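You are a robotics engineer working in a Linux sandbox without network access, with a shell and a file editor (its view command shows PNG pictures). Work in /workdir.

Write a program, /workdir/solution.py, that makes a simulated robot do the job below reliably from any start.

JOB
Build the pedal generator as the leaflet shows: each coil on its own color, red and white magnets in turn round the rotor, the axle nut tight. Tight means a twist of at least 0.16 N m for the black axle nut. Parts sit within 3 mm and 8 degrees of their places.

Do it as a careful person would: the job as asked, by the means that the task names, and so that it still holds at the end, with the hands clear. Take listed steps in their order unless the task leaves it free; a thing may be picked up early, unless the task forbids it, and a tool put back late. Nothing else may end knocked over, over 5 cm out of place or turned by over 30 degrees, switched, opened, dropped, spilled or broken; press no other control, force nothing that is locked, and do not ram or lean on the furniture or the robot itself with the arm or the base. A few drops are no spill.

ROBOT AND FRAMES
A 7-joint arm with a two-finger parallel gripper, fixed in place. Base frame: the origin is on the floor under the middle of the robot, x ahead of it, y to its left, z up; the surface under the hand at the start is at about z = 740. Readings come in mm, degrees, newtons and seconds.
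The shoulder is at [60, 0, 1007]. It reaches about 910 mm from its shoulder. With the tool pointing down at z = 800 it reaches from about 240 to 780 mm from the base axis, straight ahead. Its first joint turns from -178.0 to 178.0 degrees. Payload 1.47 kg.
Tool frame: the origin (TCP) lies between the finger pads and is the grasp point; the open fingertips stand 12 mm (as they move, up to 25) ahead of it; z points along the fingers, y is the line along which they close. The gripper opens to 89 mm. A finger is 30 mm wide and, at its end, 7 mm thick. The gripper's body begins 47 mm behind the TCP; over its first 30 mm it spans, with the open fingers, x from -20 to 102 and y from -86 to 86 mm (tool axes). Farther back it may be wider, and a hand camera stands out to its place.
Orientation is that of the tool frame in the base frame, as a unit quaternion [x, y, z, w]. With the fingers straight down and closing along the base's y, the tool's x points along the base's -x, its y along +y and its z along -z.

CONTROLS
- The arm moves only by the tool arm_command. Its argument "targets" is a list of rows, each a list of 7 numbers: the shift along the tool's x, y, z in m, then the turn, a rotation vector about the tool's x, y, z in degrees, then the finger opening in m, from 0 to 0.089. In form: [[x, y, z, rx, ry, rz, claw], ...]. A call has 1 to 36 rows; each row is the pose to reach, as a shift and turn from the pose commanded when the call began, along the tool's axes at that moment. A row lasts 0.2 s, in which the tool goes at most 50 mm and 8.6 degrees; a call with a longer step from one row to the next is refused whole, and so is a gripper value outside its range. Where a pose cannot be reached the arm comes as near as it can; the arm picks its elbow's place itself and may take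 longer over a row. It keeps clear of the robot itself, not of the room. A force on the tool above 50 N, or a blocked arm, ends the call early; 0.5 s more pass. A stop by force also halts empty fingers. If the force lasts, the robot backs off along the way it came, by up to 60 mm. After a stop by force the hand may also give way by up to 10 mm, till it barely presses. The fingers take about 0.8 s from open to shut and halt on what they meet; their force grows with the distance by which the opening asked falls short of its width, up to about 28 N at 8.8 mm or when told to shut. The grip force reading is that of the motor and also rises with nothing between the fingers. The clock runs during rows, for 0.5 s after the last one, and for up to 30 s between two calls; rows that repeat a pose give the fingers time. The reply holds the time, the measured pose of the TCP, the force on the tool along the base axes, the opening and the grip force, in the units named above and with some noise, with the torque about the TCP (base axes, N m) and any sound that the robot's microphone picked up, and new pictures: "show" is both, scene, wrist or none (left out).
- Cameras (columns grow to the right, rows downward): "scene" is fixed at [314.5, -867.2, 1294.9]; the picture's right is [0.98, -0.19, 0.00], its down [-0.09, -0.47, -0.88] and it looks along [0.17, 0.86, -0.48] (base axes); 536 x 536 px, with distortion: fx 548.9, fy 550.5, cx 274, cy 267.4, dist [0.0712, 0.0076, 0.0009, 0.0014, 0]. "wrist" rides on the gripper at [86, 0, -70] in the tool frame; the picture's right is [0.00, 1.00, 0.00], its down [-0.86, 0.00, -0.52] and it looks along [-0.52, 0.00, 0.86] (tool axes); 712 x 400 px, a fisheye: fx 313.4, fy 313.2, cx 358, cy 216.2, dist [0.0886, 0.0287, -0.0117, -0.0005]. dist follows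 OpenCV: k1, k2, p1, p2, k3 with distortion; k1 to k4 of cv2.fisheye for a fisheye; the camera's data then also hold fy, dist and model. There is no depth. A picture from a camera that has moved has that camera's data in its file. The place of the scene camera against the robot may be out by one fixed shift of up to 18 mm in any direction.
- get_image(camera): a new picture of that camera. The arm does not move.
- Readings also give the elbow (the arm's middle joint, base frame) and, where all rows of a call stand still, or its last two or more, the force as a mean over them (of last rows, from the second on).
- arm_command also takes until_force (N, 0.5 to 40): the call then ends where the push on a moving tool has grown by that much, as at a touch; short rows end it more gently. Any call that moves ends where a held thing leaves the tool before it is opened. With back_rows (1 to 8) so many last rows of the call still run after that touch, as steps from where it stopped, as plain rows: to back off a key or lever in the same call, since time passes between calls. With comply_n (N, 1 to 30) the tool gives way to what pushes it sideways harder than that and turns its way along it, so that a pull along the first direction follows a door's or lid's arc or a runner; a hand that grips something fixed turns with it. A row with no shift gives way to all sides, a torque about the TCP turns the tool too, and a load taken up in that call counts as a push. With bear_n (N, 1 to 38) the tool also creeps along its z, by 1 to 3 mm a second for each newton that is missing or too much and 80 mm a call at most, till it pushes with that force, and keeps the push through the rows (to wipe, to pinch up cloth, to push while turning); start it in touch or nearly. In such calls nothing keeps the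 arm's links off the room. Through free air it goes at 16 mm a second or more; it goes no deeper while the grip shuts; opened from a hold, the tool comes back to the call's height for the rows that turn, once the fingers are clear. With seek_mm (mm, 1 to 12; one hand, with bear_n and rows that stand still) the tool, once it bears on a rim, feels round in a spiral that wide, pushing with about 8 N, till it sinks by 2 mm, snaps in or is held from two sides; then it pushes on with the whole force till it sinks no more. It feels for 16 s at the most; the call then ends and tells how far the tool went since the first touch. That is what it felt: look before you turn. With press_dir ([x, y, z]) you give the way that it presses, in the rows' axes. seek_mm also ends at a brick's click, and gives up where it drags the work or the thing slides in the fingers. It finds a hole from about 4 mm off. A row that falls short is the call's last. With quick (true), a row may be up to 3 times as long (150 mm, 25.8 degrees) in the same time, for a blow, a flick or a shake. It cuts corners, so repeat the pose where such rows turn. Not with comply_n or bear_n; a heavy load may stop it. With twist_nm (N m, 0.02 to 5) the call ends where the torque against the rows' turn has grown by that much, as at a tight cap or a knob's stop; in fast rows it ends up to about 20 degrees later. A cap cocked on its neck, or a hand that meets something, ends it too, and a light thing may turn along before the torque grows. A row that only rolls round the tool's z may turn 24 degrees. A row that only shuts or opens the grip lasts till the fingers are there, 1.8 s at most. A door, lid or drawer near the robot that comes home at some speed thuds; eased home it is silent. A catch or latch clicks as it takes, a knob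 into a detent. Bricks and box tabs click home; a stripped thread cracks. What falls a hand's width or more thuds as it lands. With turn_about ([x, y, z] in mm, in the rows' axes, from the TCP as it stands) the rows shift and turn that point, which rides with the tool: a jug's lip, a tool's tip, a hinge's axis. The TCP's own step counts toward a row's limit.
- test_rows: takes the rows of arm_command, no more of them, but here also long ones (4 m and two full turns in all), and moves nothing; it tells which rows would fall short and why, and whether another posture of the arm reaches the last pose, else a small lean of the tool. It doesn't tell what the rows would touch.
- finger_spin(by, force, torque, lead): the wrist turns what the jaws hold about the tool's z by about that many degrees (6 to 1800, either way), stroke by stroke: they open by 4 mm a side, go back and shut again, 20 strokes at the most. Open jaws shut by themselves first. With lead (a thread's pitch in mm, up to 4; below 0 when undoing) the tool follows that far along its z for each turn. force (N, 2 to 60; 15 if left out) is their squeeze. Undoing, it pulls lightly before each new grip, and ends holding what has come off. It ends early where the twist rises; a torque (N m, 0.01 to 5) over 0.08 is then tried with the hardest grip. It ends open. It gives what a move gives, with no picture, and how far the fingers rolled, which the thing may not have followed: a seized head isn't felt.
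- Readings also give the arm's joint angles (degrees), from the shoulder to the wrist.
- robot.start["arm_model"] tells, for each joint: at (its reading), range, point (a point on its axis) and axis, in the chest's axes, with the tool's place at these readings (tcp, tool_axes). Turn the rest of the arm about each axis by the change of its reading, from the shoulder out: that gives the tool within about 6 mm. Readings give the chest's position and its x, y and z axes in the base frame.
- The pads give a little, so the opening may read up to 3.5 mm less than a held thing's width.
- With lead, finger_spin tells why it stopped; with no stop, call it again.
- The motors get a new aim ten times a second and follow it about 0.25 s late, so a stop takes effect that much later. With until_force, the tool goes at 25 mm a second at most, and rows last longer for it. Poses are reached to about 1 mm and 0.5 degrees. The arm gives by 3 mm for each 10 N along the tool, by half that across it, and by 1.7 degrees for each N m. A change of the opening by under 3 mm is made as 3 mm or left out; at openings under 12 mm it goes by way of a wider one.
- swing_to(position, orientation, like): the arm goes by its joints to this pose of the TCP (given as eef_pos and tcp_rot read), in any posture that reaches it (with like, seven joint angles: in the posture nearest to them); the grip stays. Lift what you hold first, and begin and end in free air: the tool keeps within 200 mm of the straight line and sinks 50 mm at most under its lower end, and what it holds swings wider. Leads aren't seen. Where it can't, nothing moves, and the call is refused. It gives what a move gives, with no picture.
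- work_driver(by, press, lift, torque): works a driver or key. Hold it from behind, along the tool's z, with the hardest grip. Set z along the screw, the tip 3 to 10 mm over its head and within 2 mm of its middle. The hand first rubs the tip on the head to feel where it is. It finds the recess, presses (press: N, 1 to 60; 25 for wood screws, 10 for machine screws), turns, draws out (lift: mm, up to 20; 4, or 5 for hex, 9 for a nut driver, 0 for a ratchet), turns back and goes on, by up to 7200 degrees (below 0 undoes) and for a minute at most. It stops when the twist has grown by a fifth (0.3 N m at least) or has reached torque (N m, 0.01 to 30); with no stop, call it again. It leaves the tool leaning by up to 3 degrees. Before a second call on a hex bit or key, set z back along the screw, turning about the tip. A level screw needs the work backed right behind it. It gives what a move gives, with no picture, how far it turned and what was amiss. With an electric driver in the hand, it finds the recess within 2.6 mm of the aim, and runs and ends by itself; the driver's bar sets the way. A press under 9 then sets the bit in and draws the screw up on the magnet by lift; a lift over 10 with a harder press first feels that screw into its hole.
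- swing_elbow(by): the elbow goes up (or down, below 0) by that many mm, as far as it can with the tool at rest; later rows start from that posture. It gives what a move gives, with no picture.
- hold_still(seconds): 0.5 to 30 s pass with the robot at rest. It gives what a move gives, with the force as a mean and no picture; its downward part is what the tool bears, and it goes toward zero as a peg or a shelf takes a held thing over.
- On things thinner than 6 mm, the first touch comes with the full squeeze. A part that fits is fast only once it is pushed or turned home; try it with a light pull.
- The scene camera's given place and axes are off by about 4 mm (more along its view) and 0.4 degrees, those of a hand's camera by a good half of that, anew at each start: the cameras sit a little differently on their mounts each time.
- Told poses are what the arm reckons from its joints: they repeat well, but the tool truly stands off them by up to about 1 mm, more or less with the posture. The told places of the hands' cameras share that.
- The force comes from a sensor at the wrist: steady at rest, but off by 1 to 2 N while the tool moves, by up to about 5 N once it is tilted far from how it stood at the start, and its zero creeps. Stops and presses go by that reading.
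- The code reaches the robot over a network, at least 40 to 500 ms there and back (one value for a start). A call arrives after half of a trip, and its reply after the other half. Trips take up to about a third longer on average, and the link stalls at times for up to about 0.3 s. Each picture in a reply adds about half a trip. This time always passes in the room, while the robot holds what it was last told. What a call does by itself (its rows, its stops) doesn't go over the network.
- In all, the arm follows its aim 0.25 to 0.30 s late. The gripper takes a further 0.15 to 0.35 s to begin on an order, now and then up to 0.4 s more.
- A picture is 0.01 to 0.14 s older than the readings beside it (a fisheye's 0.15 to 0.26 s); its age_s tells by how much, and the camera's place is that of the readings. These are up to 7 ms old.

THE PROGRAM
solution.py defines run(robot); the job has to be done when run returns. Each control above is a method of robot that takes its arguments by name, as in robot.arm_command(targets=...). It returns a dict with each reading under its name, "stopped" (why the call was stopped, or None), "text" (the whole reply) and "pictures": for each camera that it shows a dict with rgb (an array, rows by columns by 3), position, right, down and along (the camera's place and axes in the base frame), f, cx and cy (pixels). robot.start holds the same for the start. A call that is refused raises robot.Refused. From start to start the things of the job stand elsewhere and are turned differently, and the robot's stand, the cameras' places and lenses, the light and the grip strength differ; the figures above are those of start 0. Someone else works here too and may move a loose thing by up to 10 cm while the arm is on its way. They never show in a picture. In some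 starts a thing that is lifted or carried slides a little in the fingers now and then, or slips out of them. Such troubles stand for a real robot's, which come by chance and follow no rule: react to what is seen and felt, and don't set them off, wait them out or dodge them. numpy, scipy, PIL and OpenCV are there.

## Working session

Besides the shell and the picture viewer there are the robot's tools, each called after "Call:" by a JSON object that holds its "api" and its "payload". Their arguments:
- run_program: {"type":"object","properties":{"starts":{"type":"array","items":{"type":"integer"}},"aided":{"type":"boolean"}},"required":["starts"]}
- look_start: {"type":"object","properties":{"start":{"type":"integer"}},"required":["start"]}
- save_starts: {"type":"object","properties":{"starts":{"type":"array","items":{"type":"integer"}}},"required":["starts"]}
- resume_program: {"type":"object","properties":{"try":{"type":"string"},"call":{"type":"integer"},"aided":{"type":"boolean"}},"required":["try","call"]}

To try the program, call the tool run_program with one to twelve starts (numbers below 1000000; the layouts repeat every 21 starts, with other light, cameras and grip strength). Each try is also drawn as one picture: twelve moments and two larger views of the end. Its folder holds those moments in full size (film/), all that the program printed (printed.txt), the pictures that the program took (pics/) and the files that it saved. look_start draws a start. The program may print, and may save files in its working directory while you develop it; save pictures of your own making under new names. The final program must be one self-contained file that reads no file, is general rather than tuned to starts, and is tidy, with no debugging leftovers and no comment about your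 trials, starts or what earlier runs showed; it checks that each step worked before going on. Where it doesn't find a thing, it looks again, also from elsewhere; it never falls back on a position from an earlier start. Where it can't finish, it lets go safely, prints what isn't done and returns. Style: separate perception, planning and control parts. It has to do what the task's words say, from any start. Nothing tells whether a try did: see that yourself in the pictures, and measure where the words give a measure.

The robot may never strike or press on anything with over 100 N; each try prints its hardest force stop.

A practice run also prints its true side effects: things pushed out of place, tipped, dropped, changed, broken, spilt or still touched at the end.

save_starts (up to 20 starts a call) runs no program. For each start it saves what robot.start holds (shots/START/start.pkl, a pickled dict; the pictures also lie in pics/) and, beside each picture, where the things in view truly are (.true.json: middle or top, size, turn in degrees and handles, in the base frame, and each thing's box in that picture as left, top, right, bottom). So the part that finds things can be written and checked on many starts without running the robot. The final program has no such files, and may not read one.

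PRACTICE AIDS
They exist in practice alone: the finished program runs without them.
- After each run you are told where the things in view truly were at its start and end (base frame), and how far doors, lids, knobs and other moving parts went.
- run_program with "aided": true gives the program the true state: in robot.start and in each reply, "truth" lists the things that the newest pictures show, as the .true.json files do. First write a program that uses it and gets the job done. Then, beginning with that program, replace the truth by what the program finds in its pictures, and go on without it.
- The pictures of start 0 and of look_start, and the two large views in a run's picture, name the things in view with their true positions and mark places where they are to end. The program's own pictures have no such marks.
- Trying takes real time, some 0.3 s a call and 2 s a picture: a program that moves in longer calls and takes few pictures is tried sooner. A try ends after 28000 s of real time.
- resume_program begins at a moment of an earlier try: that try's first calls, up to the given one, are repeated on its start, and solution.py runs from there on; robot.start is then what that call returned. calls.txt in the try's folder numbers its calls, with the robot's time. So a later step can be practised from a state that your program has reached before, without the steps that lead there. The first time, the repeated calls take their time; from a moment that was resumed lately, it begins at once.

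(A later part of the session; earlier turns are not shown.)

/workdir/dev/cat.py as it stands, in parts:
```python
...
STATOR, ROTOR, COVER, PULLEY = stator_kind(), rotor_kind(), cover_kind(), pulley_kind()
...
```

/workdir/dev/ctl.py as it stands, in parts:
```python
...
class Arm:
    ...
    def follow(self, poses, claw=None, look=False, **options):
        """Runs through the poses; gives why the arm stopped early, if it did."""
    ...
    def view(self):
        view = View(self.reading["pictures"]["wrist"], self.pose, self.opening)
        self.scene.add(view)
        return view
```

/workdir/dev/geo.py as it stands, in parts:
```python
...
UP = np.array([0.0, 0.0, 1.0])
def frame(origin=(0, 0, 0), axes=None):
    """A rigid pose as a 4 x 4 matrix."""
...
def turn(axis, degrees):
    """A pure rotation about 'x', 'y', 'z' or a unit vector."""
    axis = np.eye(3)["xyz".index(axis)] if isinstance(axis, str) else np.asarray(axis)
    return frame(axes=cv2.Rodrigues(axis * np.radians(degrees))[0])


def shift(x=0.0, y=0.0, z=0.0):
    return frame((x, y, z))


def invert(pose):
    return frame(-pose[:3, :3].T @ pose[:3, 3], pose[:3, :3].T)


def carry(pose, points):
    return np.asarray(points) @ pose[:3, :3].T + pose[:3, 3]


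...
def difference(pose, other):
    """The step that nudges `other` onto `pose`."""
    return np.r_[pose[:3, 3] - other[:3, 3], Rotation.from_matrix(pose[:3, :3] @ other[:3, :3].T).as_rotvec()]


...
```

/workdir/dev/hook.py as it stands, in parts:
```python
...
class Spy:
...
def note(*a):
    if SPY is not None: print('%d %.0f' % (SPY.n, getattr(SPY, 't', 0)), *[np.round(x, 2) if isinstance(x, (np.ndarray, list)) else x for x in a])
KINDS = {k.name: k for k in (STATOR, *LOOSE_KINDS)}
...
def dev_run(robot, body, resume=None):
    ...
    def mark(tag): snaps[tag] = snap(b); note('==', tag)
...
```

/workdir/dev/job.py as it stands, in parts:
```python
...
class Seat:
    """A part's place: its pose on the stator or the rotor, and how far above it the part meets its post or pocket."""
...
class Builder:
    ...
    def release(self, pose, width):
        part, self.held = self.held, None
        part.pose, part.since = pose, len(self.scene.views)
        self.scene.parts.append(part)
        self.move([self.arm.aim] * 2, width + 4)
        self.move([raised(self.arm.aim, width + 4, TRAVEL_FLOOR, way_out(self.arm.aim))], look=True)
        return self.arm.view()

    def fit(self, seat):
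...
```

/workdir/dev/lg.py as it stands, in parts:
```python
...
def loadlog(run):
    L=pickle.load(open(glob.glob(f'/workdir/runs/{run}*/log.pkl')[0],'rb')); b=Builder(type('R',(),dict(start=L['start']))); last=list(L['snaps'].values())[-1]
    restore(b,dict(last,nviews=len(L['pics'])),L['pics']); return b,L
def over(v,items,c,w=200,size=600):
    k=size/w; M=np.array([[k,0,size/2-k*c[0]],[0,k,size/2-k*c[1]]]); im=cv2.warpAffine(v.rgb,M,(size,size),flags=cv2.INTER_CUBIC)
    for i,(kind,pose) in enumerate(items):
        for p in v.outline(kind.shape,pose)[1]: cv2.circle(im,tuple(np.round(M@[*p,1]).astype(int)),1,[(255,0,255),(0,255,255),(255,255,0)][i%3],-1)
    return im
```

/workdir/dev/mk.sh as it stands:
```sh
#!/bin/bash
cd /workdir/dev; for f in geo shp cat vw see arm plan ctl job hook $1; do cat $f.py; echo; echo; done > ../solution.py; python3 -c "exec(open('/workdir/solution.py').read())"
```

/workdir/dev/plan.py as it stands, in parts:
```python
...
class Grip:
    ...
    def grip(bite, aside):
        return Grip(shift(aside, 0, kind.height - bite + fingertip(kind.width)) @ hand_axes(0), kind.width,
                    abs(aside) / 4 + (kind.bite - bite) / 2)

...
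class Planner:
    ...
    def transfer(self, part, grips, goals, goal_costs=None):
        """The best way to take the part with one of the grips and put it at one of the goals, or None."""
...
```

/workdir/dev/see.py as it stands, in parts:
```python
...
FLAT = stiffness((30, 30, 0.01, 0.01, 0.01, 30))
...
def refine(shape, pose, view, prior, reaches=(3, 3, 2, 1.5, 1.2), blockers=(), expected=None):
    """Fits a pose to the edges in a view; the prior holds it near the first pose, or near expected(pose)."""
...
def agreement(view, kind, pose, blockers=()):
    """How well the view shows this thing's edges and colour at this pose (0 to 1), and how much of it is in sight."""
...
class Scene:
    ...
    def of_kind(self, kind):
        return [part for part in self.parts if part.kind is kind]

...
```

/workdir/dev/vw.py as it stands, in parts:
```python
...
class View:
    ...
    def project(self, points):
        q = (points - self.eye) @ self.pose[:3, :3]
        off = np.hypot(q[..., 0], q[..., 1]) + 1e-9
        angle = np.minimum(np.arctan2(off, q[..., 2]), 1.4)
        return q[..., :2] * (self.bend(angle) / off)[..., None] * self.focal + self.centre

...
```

```bash
cd /workdir/dev; cat job.py hook.py r1.py r3.py lg.py data.py t5.py
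```

```text
# Where the camera goes to see the table: ahead of and beside the stator, its height, its bearing and the hand's lean.
SURVEY = [(-110, 70, 260, 145, -5), (-150, 240, 290, 115, 24), (90, 320, 290, 70, 22), (100, 90, 280, 25, 12),
          (-90, 0, 280, 0, 15), (60, -70, 270, -25, 28), (90, -320, 290, -70, 22), (-150, -240, 290, -115, 24),
          (-110, -70, 260, -145, -5)]


@dataclass(eq=False)
class Seat:
    """A part's place: its pose on the stator or the rotor, and how far above it the part meets its post or pocket."""
    kind: Kind
    base: Kind
    pose: np.ndarray
    entry: float
    drop: float = 0.0

    @property
    def tight(self):
        return self.kind in (*MAGNETS, COVER, PULLEY)


class Builder:
    def __init__(self, robot):
        self.scene = Scene()
        self.arm = Arm(robot, self.scene)
        self.planner = Planner(self.arm.kinematics, self.scene)
        self.held = self.in_hand = None

    def base(self, seat):
        return self.scene.stator if seat.base is STATOR else self.scene.of_kind(ROTOR)[0]

    def load(self):
        return [carry(self.in_hand, self.held.kind.shape.edges[::5, 0])] if self.held else []

    def move(self, poses, claw=None, look=False, **options):
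        stopped = self.arm.follow(poses, claw, look, **options)
        miss = difference(self.arm.pose, poses[-1])
        if stopped or np.abs(miss * (1, 1, 1, 57, 57, 57)).max() > 1.5:
            note("  move", stopped, miss * (1, 1, 1, 57, 57, 57), self.arm.reading["joint angles"])
        return stopped

    def travel(self, goal, claw=None):
        """Rises, goes over everything to the goal and takes a view there."""
        start, gap = self.arm.aim, self.arm.opening
        top = raised(start, gap, TRAVEL_FLOOR, way_out(start), self.load())
        poses = [top] if top[2, 3] > start[2, 3] + 1 else []
        poses += self.planner.route((poses + [start])[0], goal, self.arm.roll_to(goal), gap, self.load()) if self.scene.stator else glide(start, goal, 45, self.arm.roll_to(goal))
        self.move(poses, claw, look=True)
        return self.arm.view()

    def look_from(self, camera):
        """Takes a view with the camera as near to this pose as the arm can bring it."""
        tool = camera @ frame(-CAMERA_SEAT)
        outward = unit((tool[:3, 3] - self.arm.kinematics.shoulder) * (1, 1, 0))
        tools = [frame(outward * step) @ tool for step in sorted(range(-300, 200, 20), key=abs)]
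        reached = self.arm.kinematics.solve(tools)[1]
        tools = [one for one, fine in zip(tools, reached) if fine and hand_clear(one, WIDE, self.scene.fixtures)]
        return self.travel(tools[0], WIDE) if tools else None

    def survey(self):
        scene, shoulder = self.scene, self.arm.kinematics.shoulder
        side = -np.sign(self.arm.reading["joint angles"][6])
        pose = scene.sight_stator(self.arm.view(), *WORKSPACE)
        for bearing in (-25, -60, 10):
            if pose is None:
                pose = scene.sight_stator(self.look_from(turn("z", bearing) @ shift(400, 0, 1120) @ hand_axes(100 * side, 25)), *WORKSPACE)
        centre = shift(*pose[:2, 3], TABLE) @ turn("z", azimuth(pose[:3, 3] - shoulder))
        for ahead, beside, height, bearing, lean in SURVEY:
            self.look_from(centre @ shift(ahead, side * beside, height) @ hand_axes(side * bearing, lean))
        scene.calibrate(centre[:3, 3])
        scene.map_table()
        scene.find_parts(scene.views[1:], *WORKSPACE)
        note("found", len(scene.parts), "mount", difference(scene.correction, np.eye(4)) * (1, 1, 1, 57, 57, 57))

    def goals(self, seat):
        pose = frame(UP * seat.drop) @ self.base(seat).pose @ seat.pose
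        if seat.kind is ROTOR:
            inward = azimuth(self.arm.kinematics.shoulder - pose[:3, 3])
            return [frame(pose[:3, 3]) @ turn("z", inward + 22.5 + spin) for spin in range(0, 360, 45)]
        return [pose @ turn("z", spin) for spin in range(0, 360, 360 // seat.kind.symmetry if seat.kind.symmetry else 15)]

    def plan(self, part, seat):
        """A transfer straight to the seat or, failing that, to a spare spot; and whether it is the former."""
        transfer = self.planner.transfer(part, straight_grips(part.kind), self.goals(seat)) if part.tilt < 50 or part.kind.reversible else None
        if transfer:
            return transfer, True
        return self.planner.regrasp(part), False

    def pick(self, part, seat):
        transfer, direct = self.plan(part, seat)
        for _ in range(3):
            view = self.travel(raised(transfer.pick, transfer.gap, TRAVEL_FLOOR, way_out(transfer.pick)), transfer.gap + 10)
            if not self.scene.refit(part, view):
                raise Trouble("gone")
            transfer, direct = self.plan(part, seat)
            if np.degrees(np.linalg.norm(difference(transfer.pick, self.arm.pose)[3:])) < 40:
                break
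        pick, out = transfer.pick, way_out(transfer.pick)
        self.move([raised(pick, transfer.gap, TRAVEL_FLOOR, out), frame(out * 18) @ pick], transfer.gap)
        self.move([pick], until_force=8)
        note("  at pick", difference(self.arm.pose, pick) * (1, 1, 1, 57, 57, 57), "gap %.1f/%.1f" % (self.arm.opening, transfer.gap), self.arm.reading["joint angles"])
        self.move([self.arm.aim] * 2, 0)
        note("  grip", self.arm.opening, self.arm.reading["gripper_force"], self.arm.reading["wrist_force"], self.arm.reading["ft_torque"], "direct", direct)
        self.held = part
        self.in_hand = invert(self.arm.pose) @ pick @ invert(transfer.grip.tool)
        self.scene.parts.remove(part)
        return transfer, direct

    def fit_in_hand(self, view):
        kind, tool = self.held.kind, self.arm.pose
        prior = stiffness((2, 1, 0.3, 0.5, 1.5, 1.5), tool[:3, :3])
        pose = refine(kind.shape, tool @ self.in_hand, view, prior, (5, 4, 3, 2, 1.5, 1.2))
        note("  in hand", difference(invert(tool) @ pose, self.in_hand) * (1, 1, 1, 57, 57, 57), "%.2f %.2f" % agreement(view, kind, pose))
        self.in_hand = invert(tool) @ pose
        return Part(kind, pose)

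    def fit_base(self, base, view, blockers):
        blockers = blockers + [solid for part in (self.scene.stator, *self.scene.parts) if part is not base and (part.fitted or part.kind is STATOR) for solid in part.solids]
        pose = refine(base.kind.shape, base.pose, view, FLAT, (6, 4, 3, 2, 1.5, 1.2), blockers)
        note("  base", difference(pose, base.pose) * (1, 1, 1, 57, 57, 57), "%.2f %.2f" % agreement(view, base.kind, pose, blockers))
        for part in self.scene.parts:
            if part.fitted and part is not base and (base.kind is STATOR or part.centre[2] > base.pose[2, 3]):
                part.pose = pose @ invert(base.pose) @ part.pose
        base.pose = pose

    def aim(self, seat, view):
        """The tool pose that puts the held part in its seat, from a view of both."""
        part = self.fit_in_hand(view)
        self.fit_base(self.base(seat), view, part.solids)
        goal = frame(UP * seat.drop) @ self.base(seat).pose @ seat.pose
        goal = goal @ turn("z", azimuth((invert(goal) @ part.pose)[:, 0])) if seat.kind is ROTOR else seat.kind.nearest_alike(goal, part.pose)
        return goal @ invert(self.in_hand)

    def insert(self, transfer, seat):
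        view = self.travel(raised(transfer.place, self.arm.opening, TRAVEL_FLOOR, UP, self.load()))
        tool = self.aim(seat, view)
        above = UP * (seat.entry - seat.drop + 2.5)
        self.move([frame(UP * (self.arm.pose[2, 3] - tool[2, 3])) @ tool, frame(above) @ tool], look=seat.tight)
        for attempt in range(5):
            if seat.tight:
                tool = self.aim(seat, self.arm.view())
                self.move([frame(above) @ tool] * 2)
            note("  above", difference(self.arm.pose, frame(above) @ tool) * (1, 1, 1, 57, 57, 57), self.arm.reading["joint angles"])
            stopped = self.arm.follow([frame(UP * (0 if seat.drop else -2)) @ tool], until_force=15 if seat.kind in (SLEEVE, ROTOR) else 5)
            left = self.arm.pose[2, 3] - tool[2, 3]
            note("  down", bool(stopped), difference(self.arm.pose, tool) * (1, 1, 1, 57, 57, 57), self.arm.reading["wrist_force"], self.arm.reading["ft_torque"])
            if left < 2.5:
                break
            self.move([self.arm.aim], look=True)
            if not seat.tight:
                tool = self.aim(seat, self.arm.view())
                self.move([frame(UP * 3) @ self.arm.pose, frame(above) @ tool])
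        else:
            raise Trouble("blocked")
        return frame(-UP * seat.drop) @ tool @ self.in_hand

    def release(self, pose, width):
        part, self.held = self.held, None
        part.pose, part.since = pose, len(self.scene.views)
        self.scene.parts.append(part)
        self.move([self.arm.aim] * 2, width + 4)
        self.move([raised(self.arm.aim, width + 4, TRAVEL_FLOOR, way_out(self.arm.aim))], look=True)
        return self.arm.view()

    def fit(self, seat):
        for _ in range(4):
            part = min((part for part in self.scene.of_kind(seat.kind) if not part.fitted), key=lambda part: part.since == 0)
            transfer, direct = self.pick(part, seat)
            if direct:
                view = self.release(self.insert(transfer, seat), transfer.grip.width)
                part.fitted = True
                blockers = self.scene.blockers(part, part.centre)
                pose = refine(part.kind.shape, part.pose, view, stiffness((2, 2, 2, 3, 3, 5)), blockers=blockers)
                note("  placed", difference(pose, part.pose) * (1, 1, 1, 57, 57, 57), "%.2f %.2f" % agreement(view, part.kind, pose, blockers), pose[2, 3].round(1))
                return
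            view = self.travel(raised(transfer.place, self.arm.opening, TRAVEL_FLOOR, UP, self.load()))
            self.fit_in_hand(view)
            self.move([frame(UP * 8) @ transfer.place])
            stopped = self.arm.follow([frame(UP * -3) @ transfer.place], until_force=3)
            note("  set down", bool(stopped), difference(self.arm.pose, transfer.place)[:3])
            self.release(transfer.goal, transfer.grip.width + 6)

    def seats(self):
        inward = (invert(self.scene.stator.pose) @ (*self.arm.kinematics.shoulder, 1))[:2]
        posts = sorted(zip(POSTS, self.scene.ring_colours()), key=lambda one: -one[0] @ inward)
        plate = PLATE - TABLE
        seats = [Seat(COILS[colour], STATOR, shift(*post, plate), 18.8) for post, colour in posts]
        seats += [Seat(SLEEVE, STATOR, shift(z=plate), AXLE_TOP - plate, 13), Seat(ROTOR, STATOR, shift(z=plate + SLEEVE.height), AXLE_TOP - 35)]
        seats += [Seat(MAGNETS[k % 2], ROTOR, turn("z", 45 * k) @ shift(POCKET_RADIUS, 0, POCKET_FLOOR), ROTOR_DISC - POCKET_FLOOR) for k in range(8)]
        return seats + [Seat(COVER, ROTOR, shift(z=20), 31.7), Seat(PULLEY, ROTOR, shift(z=35), 16.7), Seat(BEARING, ROTOR, shift(z=51.7), 21)]
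# ---- dev harness
import pickle, time, traceback, os
np.set_printoptions(suppress=True, precision=2, linewidth=200)
class Spy:
    def __init__(self, robot): self.r, self.start, self.n, self.t = robot, robot.start, 0, 0
    def __getattr__(self, name):
        def call(**k):
            r = getattr(self.r, name)(**k); self.n += 1; self.t = r.get('time_s', getattr(self, 't', 0)); return r
        return call
SPY = None
def note(*a):
    if SPY is not None: print('%d %.0f' % (SPY.n, getattr(SPY, 't', 0)), *[np.round(x, 2) if isinstance(x, (np.ndarray, list)) else x for x in a])
KINDS = {k.name: k for k in (STATOR, *LOOSE_KINDS)}
def snap(b):
    sc = b.scene; P = lambda p: p and (p.kind.name, p.pose.copy(), p.since, p.fitted)
    return dict(n=SPY.n if SPY else 0, stator=P(sc.stator), parts=[P(p) for p in sc.parts], held=P(b.held), in_hand=b.in_hand, solids=[[(s.pose, s.half) for s in l] for l in (sc.boards, sc.fixtures)],
                edge=sc.table_edge, corr=sc.correction, nviews=len(sc.views), claw=b.arm.claw)
def restore(b, s, pics):
    sc = b.scene; P = lambda p: p and Part(KINDS[p[0]], *p[1:])
    sc.stator, sc.parts, b.held, b.in_hand = P(s['stator']), [P(p) for p in s['parts']], P(s['held']), s['in_hand']
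    sc.boards, sc.fixtures = [[Solid(*x) for x in l] for l in s['solids']]; sc.table_edge, sc.correction, b.arm.claw = s['edge'], s['corr'], s['claw']
    sc.views = []
    for p in pics[:s['nviews']]: sc.add(View(*p))
_init = View.__init__
def _keep(self, *a): self.raw = a; _init(self, *a)
View.__init__ = _keep
def dev_run(robot, body, resume=None):
    global SPY
    SPY = Spy(robot); snaps = {}; L = None
    if resume:
        L = pickle.load(open(resume[0], 'rb')); SPY.start = dict(L['start'], **{k: v for k, v in robot.start.items() if k != 'arm_model'})
    b = Builder(SPY)
    if resume: restore(b, L['snaps'][resume[1]], L['pics']); SPY.n = L['snaps'][resume[1]]['n']; b.extra = L['extra']
    def mark(tag): snaps[tag] = snap(b); note('==', tag)
    try: body(b, mark)
    except Exception: traceback.print_exc(limit=-4)
    pickle.dump(dict(start={k: v for k, v in SPY.start.items() if k != 'pictures'}, snaps=snaps, pics=[v.raw for v in b.scene.views], extra=getattr(b, 'extra', None)), open('log.pkl', 'wb'))
def run(robot):
    def body(b, mark):
        b.survey(); seats = b.seats(); b.extra = [(s.kind.name, s.base.name, s.pose, s.entry, s.drop) for s in seats]
        for k, seat in enumerate(seats[:11]):
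            mark('%d' % k); note(seat.kind.name); b.fit(seat)
        mark('11')
    dev_run(robot, body)
def run(robot):
    def body(b, mark):
        seats = [Seat(KINDS[a], KINDS[c], *r) for a, c, *r in b.extra]
        for k in range(6, 11):
            mark('%d' % k); note(seats[k].kind.name); b.fit(seats[k])
        mark('11')
    dev_run(robot, body, ('/workdir/runs/008_start31/log.pkl', '6'))
from data import *
def loadlog(run):
    L=pickle.load(open(glob.glob(f'/workdir/runs/{run}*/log.pkl')[0],'rb')); b=Builder(type('R',(),dict(start=L['start']))); last=list(L['snaps'].values())[-1]
    restore(b,dict(last,nviews=len(L['pics'])),L['pics']); return b,L
def over(v,items,c,w=200,size=600):
    k=size/w; M=np.array([[k,0,size/2-k*c[0]],[0,k,size/2-k*c[1]]]); im=cv2.warpAffine(v.rgb,M,(size,size),flags=cv2.INTER_CUBIC)
    for i,(kind,pose) in enumerate(items):
        for p in v.outline(kind.shape,pose)[1]: cv2.circle(im,tuple(np.round(M@[*p,1]).astype(int)),1,[(255,0,255),(0,255,255),(255,255,0)][i%3],-1)
    return im
import pickle,glob,sys,time
for f in ('geo','shp','cat','vw','see','arm','plan','ctl','job','hook'): exec(compile(open(f'/workdir/dev/{f}.py').read(),f'/workdir/dev/{f}.py','exec'))
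np.set_printoptions(suppress=True,precision=2,linewidth=170)
def toolpose(r): return frame(r['eef_pos'],Rotation.from_quat(r['tcp_rot']).as_matrix())
RUNS={int(p.split('start')[1].split('/')[0]):p for p in sorted(glob.glob('/workdir/runs/00[67]_*/log.pkl'))}
def survey(s):
    L=pickle.load(open(RUNS[s],'rb')); T={}
    for r,p in L:
        for t in r['truth']: T[(t['name'],tuple(t['centre']))]=t
    return [View(p,toolpose(r),r['gripper_width']) for r,p in L],list(T.values())
from data import *
def load(s):
    st=pickle.load(open(f'/workdir/shots/{s%21}/start.pkl','rb')); b=Builder(type('R',(),dict(start=st)))
    d=pickle.load(open(f'scene{s}.pkl','rb')); sc=b.scene; sc.stator=Part(STATOR,d['stator']); sc.parts=[Part(KINDS[n],p) for n,p in d['parts']]
    sc.boards,sc.fixtures=[[Solid(*x) for x in l] for l in d['solids']]; sc.table_edge=d['edge']; sc.ring_colours=lambda:['yellow','green','blue']*2
    for p in sc.parts:
        if p.tilt>135: p.pose=p.pose@shift(z=p.kind.height)@turn('x',180)
    return b
for s in map(int,sys.argv[1:]):
    b=load(s); sc=b.scene; out=[]; t0=time.time()
    for seat in b.seats()+[Seat(NUT,ROTOR,shift(z=60.7),12)]:
        part=[p for p in sc.of_kind(seat.kind) if not p.fitted][0]; txt=''
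        for k in range(3):
            t1=time.time(); tr,direct=b.plan(part,seat)
            if tr is None: txt+=' FAIL(t%.0f r%.0f)'%(part.tilt,np.hypot(*(part.centre[:2]-[60,0]))); part.pose=b.goals(seat)[0]; part.fitted=True; break
            j=b.arm.kinematics.solve([tr.pick,tr.place])[0][:,6]
            if not direct or tr.grip.cost>1.3 or np.abs(j).max()>160: txt+=' %s(t%.0f c%.1f J%.0f,%.0f l%.0f,%.0f %.0fs)'%('d' if direct else 'R',part.tilt,tr.grip.cost,*j,angle_between(tr.pick[:3,2],-UP),angle_between(tr.place[:3,2],-UP),time.time()-t1)
            part.pose=frame(-UP*seat.drop*direct)@tr.goal
            if direct: part.fitted=True; break
            if part.tilt<20: part.pose=shift(*part.centre[:2],740)@turn('z',azimuth(part.pose[:,0]))
        if txt: out.append(seat.kind.name[:7]+txt)
    print(s,'%.0fs'%(time.time()-t0),'; '.join(out))
```

```bash
cd /workdir/dev; python3 - <<'E'
import re
s=open('job.py').read()
s=s.replace("self.in_hand = invert(self.arm.pose) @ pick @ invert(transfer.grip.tool)","self.in_hand = invert(self.arm.pose) @ (part.pose if part.kind is ROTOR else pick @ invert(transfer.grip.tool))")
s=s.replace("self.release(transfer.goal, transfer.grip.width + 6)","self.release(transfer.place @ self.in_hand, transfer.grip.width + 6)")
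open('job.py','w').write(s)
E
cat > r4.py <<'E'
def run(robot):
    def body(b, mark):
        seats = [Seat(KINDS[a], KINDS[c], *r) for a, c, *r in b.extra]
        rotor = b.scene.of_kind(ROTOR)[0]; view = b.scene.views[-1]
        fits = [refine(ROTOR.shape, rotor.pose @ turn("z", s), view, FLAT) for s in range(0, 180, 5)]
        sc = [agreement(view, ROTOR, p)[0] for p in fits]; note(np.array(sc))
        rotor.pose = fits[int(np.argmax(sc))]
        for k in range(8, 12):
            mark('%d' % k); note(seats[k].kind.name); b.fit(seats[k])
        mark('12')
    dev_run(robot, body, ('/workdir/runs/011_start31/log.pkl', '8'))
E
./mk.sh r4; ls /workdir/runs
```

```text
002_start7
004_start0
005_start0
006_start12
006_start7
007_start22
007_start23
007_start24
007_start25
007_start26
007_start27
007_start29
007_start30
007_start31
007_start32
008_start31
009_start31
010_start31
011_start31
```

Call:
{"api": "resume_program", "payload": {"try": "011_start31", "call": 93}}

```text
start 31: the program ran to its end; ended at 266 s after 34 calls; force stops 0; side effects: gen magnet is still touched; picture: runs/012_start31/film.png
truly, at the start (base frame, mm): stator plate middle [542.0, -73.0, 794.0], turned -88.0 degrees; yellow coil middle [555.0, 185.0, 758.0], turned -90.0 degrees; green coil middle [656.0, 142.0, 758.0], turned 2.0 degrees; blue coil middle [630.0, 273.0, 758.0], turned 43.0 degrees; yellow coil middle [371.0, 129.0, 750.0], turned -163.0 degrees; green coil middle [426.0, 140.0, 750.0], turned -7.0 degrees; blue coil middle [501.0, 260.0, 758.0], turned -90.0 degrees; brass axle sleeve middle [452.0, 50.0, 751.0], turned -86.0 degrees; magnet rotor middle [741.0, 273.0, 772.0], turned -96.0 degrees; north magnet middle [566.0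, -225.0, 756.0], turned -143.0 degrees; south magnet middle [627.0, -212.0, 756.0], turned -158.0 degrees; north magnet middle [706.0, -268.0, 756.0], turned 169.0 degrees; south magnet middle [493.0, -204.0, 753.0], turned -47.0 degrees; north magnet middle [508.0, -357.0, 756.0], turned 80.0 degrees; south magnet middle [364.0, -237.0, 748.0], turned -22.0 degrees; north magnet middle [351.0, -358.0, 748.0], turned -126.0 degrees
truly, at the end (base frame, mm): stator plate middle [542.0, -73.0, 794.0], turned -88.0 degrees; yellow coil middle [544.0, -119.0, 763.0], turned -127.0 degrees; blue coil middle [503.0, -98.0, 763.0], turned 179.0 degrees; magnet rotor middle [542.0, -73.0, 800.0], turned -107.0 degrees; north magnet middle [556.0, -29.0, 786.0], turned -107.0 degrees; south magnet middle [627.0, -212.0, 756.0], turned -158.0 degrees; north magnet middle [706.0, -268.0, 756.0], turned 169.0 degrees; south magnet middle [521.0, -34.0, 793.0], turned -62.0 degrees; north magnet middle [508.0, -357.0, 756.0], turned 80.0 degrees; south magnet middle [364.0, -237.0, 748.0], turned -22.0 degrees; north magnet middle [351.0, -358.0, 748.0], turned -126.0 degrees; south magnet middle [436.0, -316.0, 748.0], turned 72.0 degrees; steel keeper disc middle [685.0, -388.0, 755.0], turned -153.0 degrees; teal drive pulley middle [713.0, -200.0, 756.0], turned 173.0 degrees; thrust bearing middle [612.0, 62.0, 752.0], turned 165.0 degrees; black axle nut middle [607.0, -272.0, 755.0], turned 48.0 degrees
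.3 ] tilt 25>23 score 0.68 1.00
109 240   at pick [ 0.54  0.15 -0.24  0.1  -0.   -0.17] gap 28.1/28.0 [-40.7  19.2  21.9 131.1 -55.5  34.4  77.8]
110 242   grip 14.0 27.4 [-0.1  0.   0.1] [0.   0.01 0.01] direct True
111 244   in hand [-1.21  0.   -0.01 -0.    0.99  0.03] 0.36 0.35
111 244   base [-0.38 -1.   -0.   -0.   -0.   -0.31] 0.71 0.87
112 246   in hand [ 0.91 -0.    0.01 -0.   -0.25 -0.  ] 0.29 0.35
112 246   base [-0.8   0.25  0.   -0.   -0.   -0.03] 0.62 0.75
113 248   above [-0.32 -0.33 -0.06  0.18 -0.15  0.08] [-38.4  13.3  34.2 129.2 -10.2  40.5  64.7]
114 249   down True [ 0.28 -0.53  5.94  0.02 -0.19  0.08] [-0.1 -0.2  0.8] [0.02 0.05 0.  ]
115 250   in hand [-0.5   0.   -0.   -0.   -0.01  0.03] 0.40 0.35
115 250   base [ 0.4   0.2   0.   -0.   -0.    0.63] 0.51 0.75
116 252   above [-0.41 -0.16 -0.25  0.03 -0.19 -0.07] [-38.2  13.4  34.  129.1 -10.2  40.5  64.2]
117 253   down True [ 0.09  0.14  5.85  0.03 -0.19 -0.07] [ 0.2 -0.2  0.5] [ 0.02  0.07 -0.01]
118 254   in hand [ 0.12  0.   -0.02 -0.    0.03 -0.  ] 0.42 0.35
118 254   base [-0.3  -0.24  0.   -0.   -0.    0.08] 0.54 0.75
119 256   above [ 0.29  0.22 -0.23  0.   -0.2  -0.14] [-38.   13.4  33.8 129.1 -10.1  40.5  64.2]
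120 257   down True [-0.11 -0.48  6.47  0.06 -0.1  -0.14] [ 0.1 -0.3  0.5] [0.03 0.07 0.01]
121 258   in hand [ 0.13  0.   -0.   -0.01 -0.18  0.1 ] 0.35 0.35
121 258   base [ 0.24  0.25  0.   -0.   -0.   -1.84] 0.51 0.78
122 260   above [-0.42  0.1  -0.14 -0.24  0.14  0.01] [-37.1  13.5  33.1 128.7 -10.6  40.9  66.4]
123 261   down True [ 0.08 -0.1   5.96 -0.24  0.14  0.01] [0.8 0.  0.6] [-0.01  0.09  0.01]
124 262   in hand [-0.26 -0.    0.01 -0.01  0.26  0.07] 0.40 0.35
124 262   base [-0.16  0.08  0.   -0.   -0.    0.59] 0.50 0.74
125 264   above [-0.33 -0.3  -0.14  0.08 -0.18 -0.15] [-37.4  13.3  33.1 129.   -9.9  40.5  65.1]
126 265   down True [ 0.07 -0.1   5.86 -0.08 -0.21 -0.15] [ 0.  -0.3  0.3] [0.01 0.02 0.  ]
Traceback (most recent call last):
  File "solution.py", line 1395, in dev_run
    try: body(b, mark)
         ~~~~^^^^^^^^^
  File "solution.py", line 1408, in body
    mark('%d' % k); note(seats[k].kind.name); b.fit(seats[k])
                                              ~~~~~^^^^^^^^^^
  File "solution.py", line 1338, in fit
    view = self.release(self.insert(transfer, seat), transfer.grip.width)
                        ~~~~~~~~~~~^^^^^^^^^^^^^^^^
  File "solution.py", line 1322, in insert
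    raise Trouble("blocked")
<run_path>.Trouble: blocked
```

```bash
cd /workdir/dev; head -24 ../runs/012_start31/printed.txt; cat > v1.py <<'E'
from lg import *
b,L=loadlog('012'); sc=b.scene; V=sc.views
ims=[]
for v in V[-4:]:
    c=v.project(carry(v.told_tool,[0,0,28]))
    im=over(v,[],c,200,600); ims.append(np.uint8(255*(im/255.)**0.6))
cv2.imwrite('/tmp/a.png',np.vstack([np.hstack(ims[:2]),np.hstack(ims[2:])])[...,::-1])
cv2.imwrite('/tmp/b.png',cv2.resize(V[-1].rgb,None,fx=2,fy=2,interpolation=cv2.INTER_CUBIC)[...,::-1])
E
python3 v1.py
```

```text
93 0 [0.36 0.32 0.36 0.6  0.34 0.28 0.28 0.25 0.25 0.27 0.29 0.4  0.67 0.4  0.29 0.28 0.25 0.25 0.28 0.28 0.35 0.6  0.35 0.33 0.35 0.32 0.26 0.28 0.28 0.35 0.61 0.35 0.28 0.28 0.26 0.31]
93 0 == 8
93 0 red magnet
94 214 refit red magnet [ 0.65  1.32 -0.  ] tilt 0>0 score 0.64 1.00
95 216   move None [ 1.56  0.6   0.24  0.04 -0.11  0.04] [-51.7  32.2  31.  107.2 -22.1  46.5 -45.2]
96 217   at pick [-0.54 -0.4  -0.76  0.   -0.    0.04] gap 27.6/28.0 [-51.   34.   29.8 107.8 -23.4  44.3 -44.5]
97 219   grip 14.0 27.8 [ 0.3 -0.2  0.3] [ 0.    0.04 -0.01] direct True
98 221   in hand [-0.98  0.   -0.01 -0.    0.45 -0.02] 0.45 0.42
98 221   base [0.55 0.46 0.   0.   0.   0.15] 0.67 0.56
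99 223   in hand [ 0.47 -0.01  0.01 -0.    0.2   0.02] 0.29 0.60
99 223   base [ 0.16  0.26 -0.   -0.    0.    0.01] 0.60 0.36
100 225   above [ 0.74  0.04 -0.3   0.17  0.05  0.09] [-45.8  23.4  44.7 120.3 -23.8  45.4 -60.3]
101 226   down True [ 1.04 -0.46  6.5   0.17  0.05  0.09] [ 0.  -0.6  0.1] [ 0.01  0.03 -0.01]
102 227   in hand [-0.12  0.4   0.01  0.02  0.16  0.13] 0.55 0.35
102 227   base [ 0.11  0.07 -0.   -0.    0.   -0.33] 0.56 0.31
103 229   above [-0.11  0.02 -0.21 -0.13  0.24 -0.21] [-45.2  23.2  44.3 120.2 -23.9  45.8 -59.5]
104 230   down False [ 0.29 -0.18 -0.81 -0.22  0.17 -0.21] [ 0.1 -1.1  1.1] [ 0.    0.   -0.01]
106 233   placed [-0.08  0.17  0.42 -0.18  0.03 -0.13] 0.65 0.74 778.6
106 233 == 9
106 233 white magnet
107 236 refit white magnet [-0.18  0.4  -0.3 ] tilt 25>23 score 0.68 1.00
109 240   at pick [ 0.54  0.15 -0.24  0.1  -0.   -0.17] gap 28.1/28.0 [-40.7  19.2  21.9 131.1 -55.5  34.4  77.8]
110 242   grip 14.0 27.4 [-0.1  0.   0.1] [0.   0.01 0.01] direct True
111 244   in hand [-1.21  0.   -0.01 -0.    0.99  0.03] 0.36 0.35
```

View /tmp/b.png

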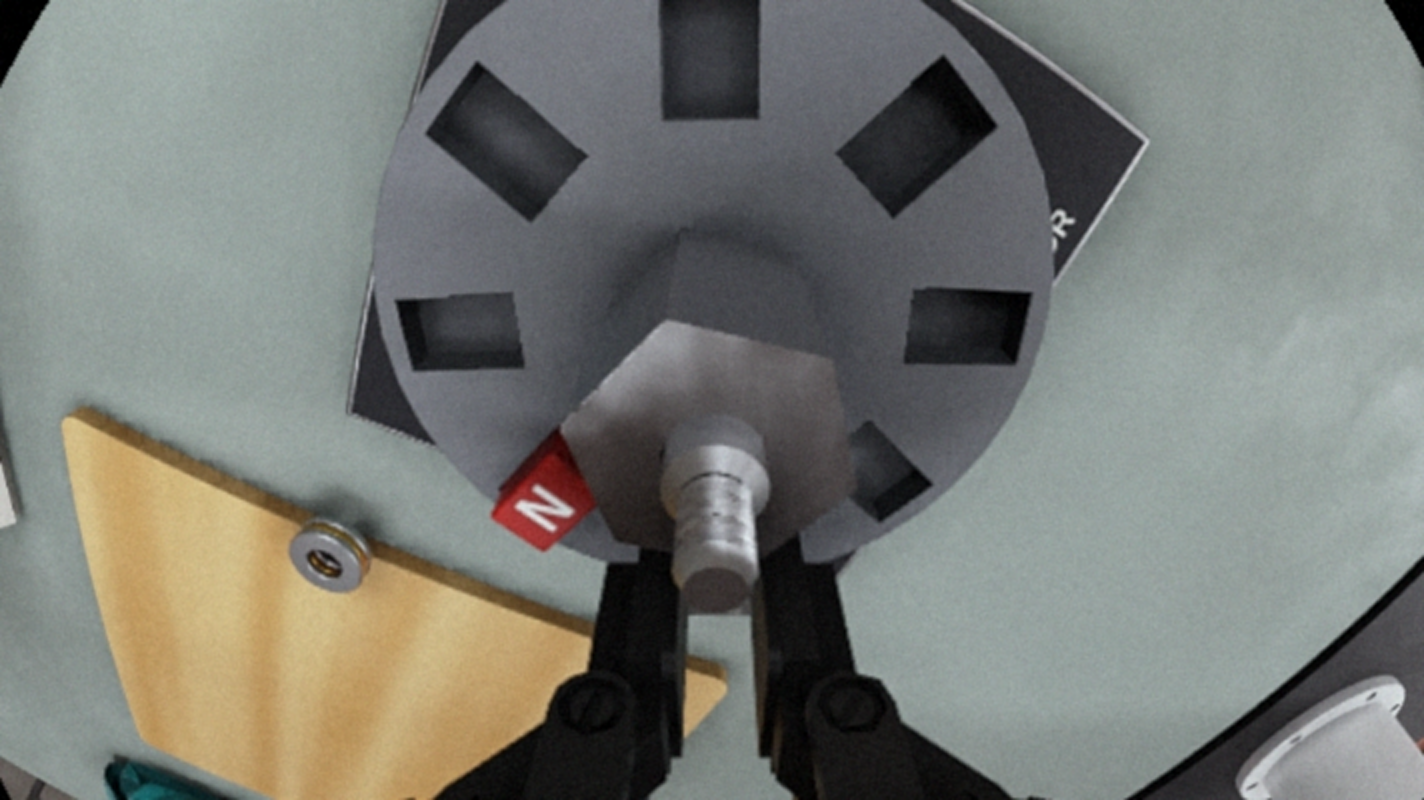

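```bash
cd /workdir/dev; cat > r5.py <<'E'
def run(robot):
    def body(b, mark):
        a = b.arm; a.claw = 0; p0 = a.pose
        def st(tag):
            r = a.reading; R = p0[:3, :3]
            note(tag, difference(a.pose, p0)[:3] @ R, 'F', np.array(r['wrist_force']) @ R, 'T', np.array(r['ft_torque']) @ R, r['stopped'])
        for k in range(1, 9):
            a.follow([frame(UP * -1.2 * k) @ p0] * 3); st(k)
            if abs(a.reading['wrist_force'][2]) > 25: break
        a.follow([a.aim], look=True); a.view()
    dev_run(robot, body, ('/workdir/runs/012_start31/log.pkl', '9'))
E
./mk.sh r5; tail -3 ../runs/012_start31/calls.txt | cut -c1-200
```

```text
125 263.6 s arm_command
126 264.9 s arm_command
127 266.2 s arm_command
```

Call:
{"api": "resume_program", "payload": {"try": "012_start31", "call": 126}}

```text
start 31: the program ran to its end; ended at 273 s after 6 calls; force stops 0; side effects: gen magnet is still touched; picture: runs/013_start31/film.png
truly, at the start (base frame, mm): stator plate middle [542.0, -73.0, 794.0], turned -88.0 degrees; yellow coil middle [555.0, 185.0, 758.0], turned -90.0 degrees; green coil middle [656.0, 142.0, 758.0], turned 2.0 degrees; blue coil middle [630.0, 273.0, 758.0], turned 43.0 degrees; yellow coil middle [371.0, 129.0, 750.0], turned -163.0 degrees; green coil middle [426.0, 140.0, 750.0], turned -7.0 degrees; blue coil middle [501.0, 260.0, 758.0], turned -90.0 degrees; brass axle sleeve middle [452.0, 50.0, 751.0], turned -86.0 degrees; magnet rotor middle [741.0, 273.0, 772.0], turned -96.0 degrees; north magnet middle [566.0, -225.0, 756.0], turned -143.0 degrees; south magnet middle [627.0, -212.0, 756.0], turned -158.0 degrees; north magnet middle [706.0, -268.0, 756.0], turned 169.0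 degrees; south magnet middle [493.0, -204.0, 753.0], turned -47.0 degrees; north magnet middle [508.0, -357.0, 756.0], turned 80.0 degrees; south magnet middle [364.0, -237.0, 748.0], turned -22.0 degrees; north magnet middle [351.0, -358.0, 748.0], turned -126.0 degrees
truly, at the end (base frame, mm): stator plate middle [542.0, -73.0, 794.0], turned -88.0 degrees; yellow coil middle [544.0, -119.0, 763.0], turned -127.0 degrees; blue coil middle [503.0, -98.0, 763.0], turned 179.0 degrees; magnet rotor middle [542.0, -73.0, 800.0], turned -109.0 degrees; north magnet middle [557.0, -29.0, 786.0], turned -109.0 degrees; south magnet middle [627.0, -212.0, 756.0], turned -158.0 degrees; north magnet middle [706.0, -268.0, 756.0], turned 169.0 degrees; south magnet middle [523.0, -33.0, 792.0], turned -62.0 degrees; north magnet middle [508.0, -357.0, 756.0], turned 80.0 degrees; south magnet middle [364.0, -237.0, 748.0], turned -22.0 degrees; north magnet middle [351.0, -358.0, 748.0], turned -126.0 degrees; south magnet middle [436.0, -316.0, 748.0], turned 72.0 degrees; steel keeper disc middle [685.0, -388.0, 755.0], turned -153.0 degrees; teal drive pulley middle [713.0, -200.0, 756.0], turned 173.0 degrees; thrust bearing middle [612.0, 62.0, 752.0], turned 165.0 degrees; black axle nut middle [607.0, -272.0, 755.0], turned 48.0 degrees
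107 266 1 [ 0.   -0.22  0.  ] F [-0.12  0.17 -2.2 ] T [-0.05 -0.01  0.  ] None
108 268 2 [-0.04 -0.36  0.1 ] F [-0.79  0.73 -4.29] T [-0.1  -0.01  0.01] None
109 269 3 [ 0.29 -0.98  0.3 ] F [ -2.3    1.67 -11.88] T [-0.08  0.02  0.04] None
110 270 4 [ 0.35 -1.74  0.5 ] F [ -3.85   2.69 -19.56] T [-0.14  0.04  0.05] None
111 272 5 [-0.29 -2.19  2.11] F [ -6.55   3.11 -26.92] T [-0.14  0.07  0.09] None
```

```bash
cd /workdir/dev; cat > r5.py <<'E'
def run(robot):
    def body(b, mark):
        a = b.arm; a.claw = 0; p0 = a.pose
        rotor = b.scene.of_kind(ROTOR)[0]
        def st(tag):
            r = a.reading; R = p0[:3, :3]
            note(tag, difference(a.pose, p0)[:3] @ R, 'F', np.array(r['wrist_force']) @ R, 'T', np.array(r['ft_torque']) @ R, r['stopped'])
        for off in [(0, 0), (-2, 0), (-1, 1), (-1, -1)]:
            a.follow([p0 @ shift(0, 0, -4), p0 @ shift(*off, -1)] + [p0 @ shift(*off, -1)]); st('at')
            a.follow([a.aim] * 3, bear_n=10, seek_mm=3); st('seek'); print(a.reading['text'][:400].replace('\n', ' | '))
            a.follow([a.pose @ shift(0, 0, -10)], look=True); v = a.view()
            pose = refine(ROTOR.shape, rotor.pose, v, FLAT, (9, 6, 4, 3, 2, 1.5, 1.2)); note('rotor', difference(pose, rotor.pose) * (1, 1, 1, 57, 57, 57), agreement(v, ROTOR, pose))
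    dev_run(robot, body, ('/workdir/runs/012_start31/log.pkl', '9'))
E
./mk.sh r5
```

```text
(no output)
```

Call:
{"api": "resume_program", "payload": {"try": "012_start31", "call": 126}}

```text
start 31: the program ran to its end; ended at 317 s after 12 calls; force stops 0; side effects: gen magnet is still touched; picture: runs/014_start31/film.png
truly, at the start (base frame, mm): stator plate middle [542.0, -73.0, 794.0], turned -88.0 degrees; yellow coil middle [555.0, 185.0, 758.0], turned -90.0 degrees; green coil middle [656.0, 142.0, 758.0], turned 2.0 degrees; blue coil middle [630.0, 273.0, 758.0], turned 43.0 degrees; yellow coil middle [371.0, 129.0, 750.0], turned -163.0 degrees; green coil middle [426.0, 140.0, 750.0], turned -7.0 degrees; blue coil middle [501.0, 260.0, 758.0], turned -90.0 degrees; brass axle sleeve middle [452.0, 50.0, 751.0], turned -86.0 degrees; magnet rotor middle [741.0, 273.0, 772.0], turned -96.0 degrees; north magnet middle [566.0, -225.0, 756.0], turned -143.0 degrees; south magnet middle [627.0, -212.0, 756.0], turned -158.0 degrees; north magnet middle [706.0, -268.0, 756.0], turned 169.0 degrees; south magnet middle [493.0, -204.0, 753.0], turned -47.0 degrees; north magnet middle [508.0, -357.0, 756.0], turned 80.0 degrees; south magnet middle [364.0, -237.0, 748.0], turned -22.0 degrees; north magnet middle [351.0, -358.0, 748.0], turned -126.0 degrees
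truly, at the end (base frame, mm): stator plate middle [542.0, -73.0, 794.0], turned -88.0 degrees; yellow coil middle [544.0, -119.0, 763.0], turned -127.0 degrees; blue coil middle [503.0, -98.0, 763.0], turned 179.0 degrees; magnet rotor middle [542.0, -73.0, 800.0], turned -108.0 degrees; north magnet middle [556.0, -29.0, 786.0], turned -108.0 degrees; south magnet middle [627.0, -212.0, 756.0], turned -158.0 degrees; north magnet middle [706.0, -268.0, 756.0], turned 169.0 degrees; south magnet middle [521.0, -33.0, 795.0], turned -65.0 degrees; north magnet middle [508.0, -357.0, 756.0], turned 80.0 degrees; south magnet middle [364.0, -237.0, 748.0], turned -22.0 degrees; north magnet middle [351.0, -358.0, 748.0], turned -126.0 degrees; south magnet middle [436.0, -316.0, 748.0], turned 72.0 degrees; steel keeper disc middle [685.0, -388.0, 755.0], turned -153.0 degrees; teal drive pulley middle [713.0, -200.0, 756.0], turned 173.0 degrees; thrust bearing middle [612.0, 62.0, 752.0], turned 165.0 degrees; black axle nut middle [607.0, -272.0, 755.0], turned 48.0 degrees
9, 1278.0] | joints allow a turn about the tool's z of: [110.0, -270.0] | the tool went since the first touch
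109 272 rotor [-1.21 -0.28  0.    0.    0.   -2.07] (np.float64(0.3966967197564512), 0.9052924791086351)
110 274 at [-1.35 -0.03 -0.88] F [ 0.27 -0.08  0.1 ] T [-0.02 -0.03  0.  ] None
111 283 seek [-1.34 -4.34  7.53] F [ 0.6   0.77 -0.71] T [ 0.   -0.01  0.01] stopped in row 3: it sank and bears again, or is held from two sides; the commanded pose is now the measured one
time_s: 283.2 | eef_pos: [523.3, -30.8, 811.1] | tcp_rot: [0.85, -0.527, -0.006, -0.004] | wrist_force: [-0.4, -0.9, 0.7] | mean force: [-0.65, -0.2, 7.38] | ft_torque: [0.01, 0.0, -0.01] | gripper_width: 14.0 | gripper_force: 28.7 | joint angles: [-34.2, 15.3, 30.3, 128.5, -11.1, 39.2, 67.6] | elbow: [174.9, -46.0, 1278.0] | joints allow a turn about the tool's z of: [110.0, -270.0] | the tool went since the first tou
112 284 rotor [-1.04 -0.14  0.   -0.   -0.   -3.8 ] (np.float64(0.5630653712190228), 0.9033149171270718)
113 286 at [-1.02  1.05 -1.39] F [ 0.5  -0.3   0.19] T [-0.06 -0.06  0.  ] None
114 303 seek [-1.75  2.47 -0.28] F [ 2.31 -0.34 -7.73] T [-0.08  0.    0.  ] None
time_s: 303.4 | eef_pos: [517.1, -33.7, 818.9] | tcp_rot: [0.852, -0.524, -0.003, -0.007] | wrist_force: [1.4, -2.0, 7.7] | mean force: [0.02, 0.08, 7.45] | ft_torque: [-0.04, 0.07, 0.0] | gripper_width: 14.0 | gripper_force: 27.8 | joint angles: [-32.8, 12.6, 28.5, 130.2, -8.2, 39.0, 64.7] | elbow: [164.9, -38.0, 1283.1] | joints allow a turn about the tool's z of: [110.0, -270.0] | the tool went since the first touch
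115 305 rotor [-0.74 -0.78  0.   -0.   -0.   -1.97] (np.float64(0.575247620919544), 0.8885793871866295)
116 306 at [-1.69 -1.55 -1.07] F [ 0.06 -0.31  0.6 ] T [-0.07 -0.   -0.01] None
117 316 seek [-1.03 -1.25  7.82] F [-0.18 -0.32 -0.4 ] T [-0.06 -0.04 -0.01] stopped in row 3: it sank and bears again, or is held from two sides; the commanded pose is now the measured one
time_s: 315.5 | eef_pos: [520.7, -32.5, 810.8] | tcp_rot: [0.844, -0.537, -0.005, -0.01] | wrist_force: [0.2, 0.3, 0.4] | mean force: [-1.01, 0.31, 6.89] | ft_torque: [0.01, 0.07, 0.01] | gripper_width: 14.0 | gripper_force: 27.9 | joint angles: [-31.2, 14.1, 26.8, 129.6, -8.1, 37.9, 66.3] | elbow: [171.9, -40.0, 1280.1] | joints allow a turn about the tool's z of: [110.0, -280.0] | the tool went since the first touch:
118 317 rotor [-1.26 -0.73 -0.   -0.   -0.   -1.44] (np.float64(0.5604842831303887), 0.8980169971671388)
```

```bash
cat /workdir/runs/014*/printed.txt | cut -c1-500
```

```text
107 266 at [-0.1  -0.05 -0.8 ] F [ 0.37 -0.49  0.1 ] T [-0.09 -0.04 -0.01] None
108 271 seek [-1.42 -2.46  7.63] F [ 0.93  0.15 -0.41] T [-0.04 -0.02  0.  ] stopped in row 3: it sank and bears again, or is held from two sides; the commanded pose is now the measured one
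time_s: 271.0 | eef_pos: [521.6, -31.6, 811.0] | tcp_rot: [0.855, -0.518, -0.007, -0.005] | wrist_force: [0.3, -0.9, 0.4] | mean force: [-0.81, 0.13, 6.95] | ft_torque: [0.0, 0.05, 0.0] | gripper_width: 14.0 | gripper_force: 27.2 | joint angles: [-35.8, 15.3, 31.8, 128.7, -11.3, 39.3, 66.4] | elbow: [174.1, -47.9, 1278.0] | joints allow a turn about the tool's z of: [110.0, -270.0] | the tool went since the first touch
109 272 rotor [-1.21 -0.28  0.    0.    0.   -2.07] (np.float64(0.3966967197564512), 0.9052924791086351)
110 274 at [-1.35 -0.03 -0.88] F [ 0.27 -0.08  0.1 ] T [-0.02 -0.03  0.  ] None
111 283 seek [-1.34 -4.34  7.53] F [ 0.6   0.77 -0.71] T [ 0.   -0.01  0.01] stopped in row 3: it sank and bears again, or is held from two sides; the commanded pose is now the measured one
time_s: 283.2 | eef_pos: [523.3, -30.8, 811.1] | tcp_rot: [0.85, -0.527, -0.006, -0.004] | wrist_force: [-0.4, -0.9, 0.7] | mean force: [-0.65, -0.2, 7.38] | ft_torque: [0.01, 0.0, -0.01] | gripper_width: 14.0 | gripper_force: 28.7 | joint angles: [-34.2, 15.3, 30.3, 128.5, -11.1, 39.2, 67.6] | elbow: [174.9, -46.0, 1278.0] | joints allow a turn about the tool's z of: [110.0, -270.0] | the tool went since the first tou
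112 284 rotor [-1.04 -0.14  0.   -0.   -0.   -3.8 ] (np.float64(0.5630653712190228), 0.9033149171270718)
113 286 at [-1.02  1.05 -1.39] F [ 0.5  -0.3   0.19] T [-0.06 -0.06  0.  ] None
114 303 seek [-1.75  2.47 -0.28] F [ 2.31 -0.34 -7.73] T [-0.08  0.    0.  ] None
time_s: 303.4 | eef_pos: [517.1, -33.7, 818.9] | tcp_rot: [0.852, -0.524, -0.003, -0.007] | wrist_force: [1.4, -2.0, 7.7] | mean force: [0.02, 0.08, 7.45] | ft_torque: [-0.04, 0.07, 0.0] | gripper_width: 14.0 | gripper_force: 27.8 | joint angles: [-32.8, 12.6, 28.5, 130.2, -8.2, 39.0, 64.7] | elbow: [164.9, -38.0, 1283.1] | joints allow a turn about the tool's z of: [110.0, -270.0] | the tool went since the first touch
115 305 rotor [-0.74 -0.78  0.   -0.   -0.   -1.97] (np.float64(0.575247620919544), 0.8885793871866295)
116 306 at [-1.69 -1.55 -1.07] F [ 0.06 -0.31  0.6 ] T [-0.07 -0.   -0.01] None
117 316 seek [-1.03 -1.25  7.82] F [-0.18 -0.32 -0.4 ] T [-0.06 -0.04 -0.01] stopped in row 3: it sank and bears again, or is held from two sides; the commanded pose is now the measured one
time_s: 315.5 | eef_pos: [520.7, -32.5, 810.8] | tcp_rot: [0.844, -0.537, -0.005, -0.01] | wrist_force: [0.2, 0.3, 0.4] | mean force: [-1.01, 0.31, 6.89] | ft_torque: [0.01, 0.07, 0.01] | gripper_width: 14.0 | gripper_force: 27.9 | joint angles: [-31.2, 14.1, 26.8, 129.6, -8.1, 37.9, 66.3] | elbow: [171.9, -40.0, 1280.1] | joints allow a turn about the tool's z of: [110.0, -280.0] | the tool went since the first touch:
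118 317 rotor [-1.26 -0.73 -0.   -0.   -0.   -1.44] (np.float64(0.5604842831303887), 0.8980169971671388)
```

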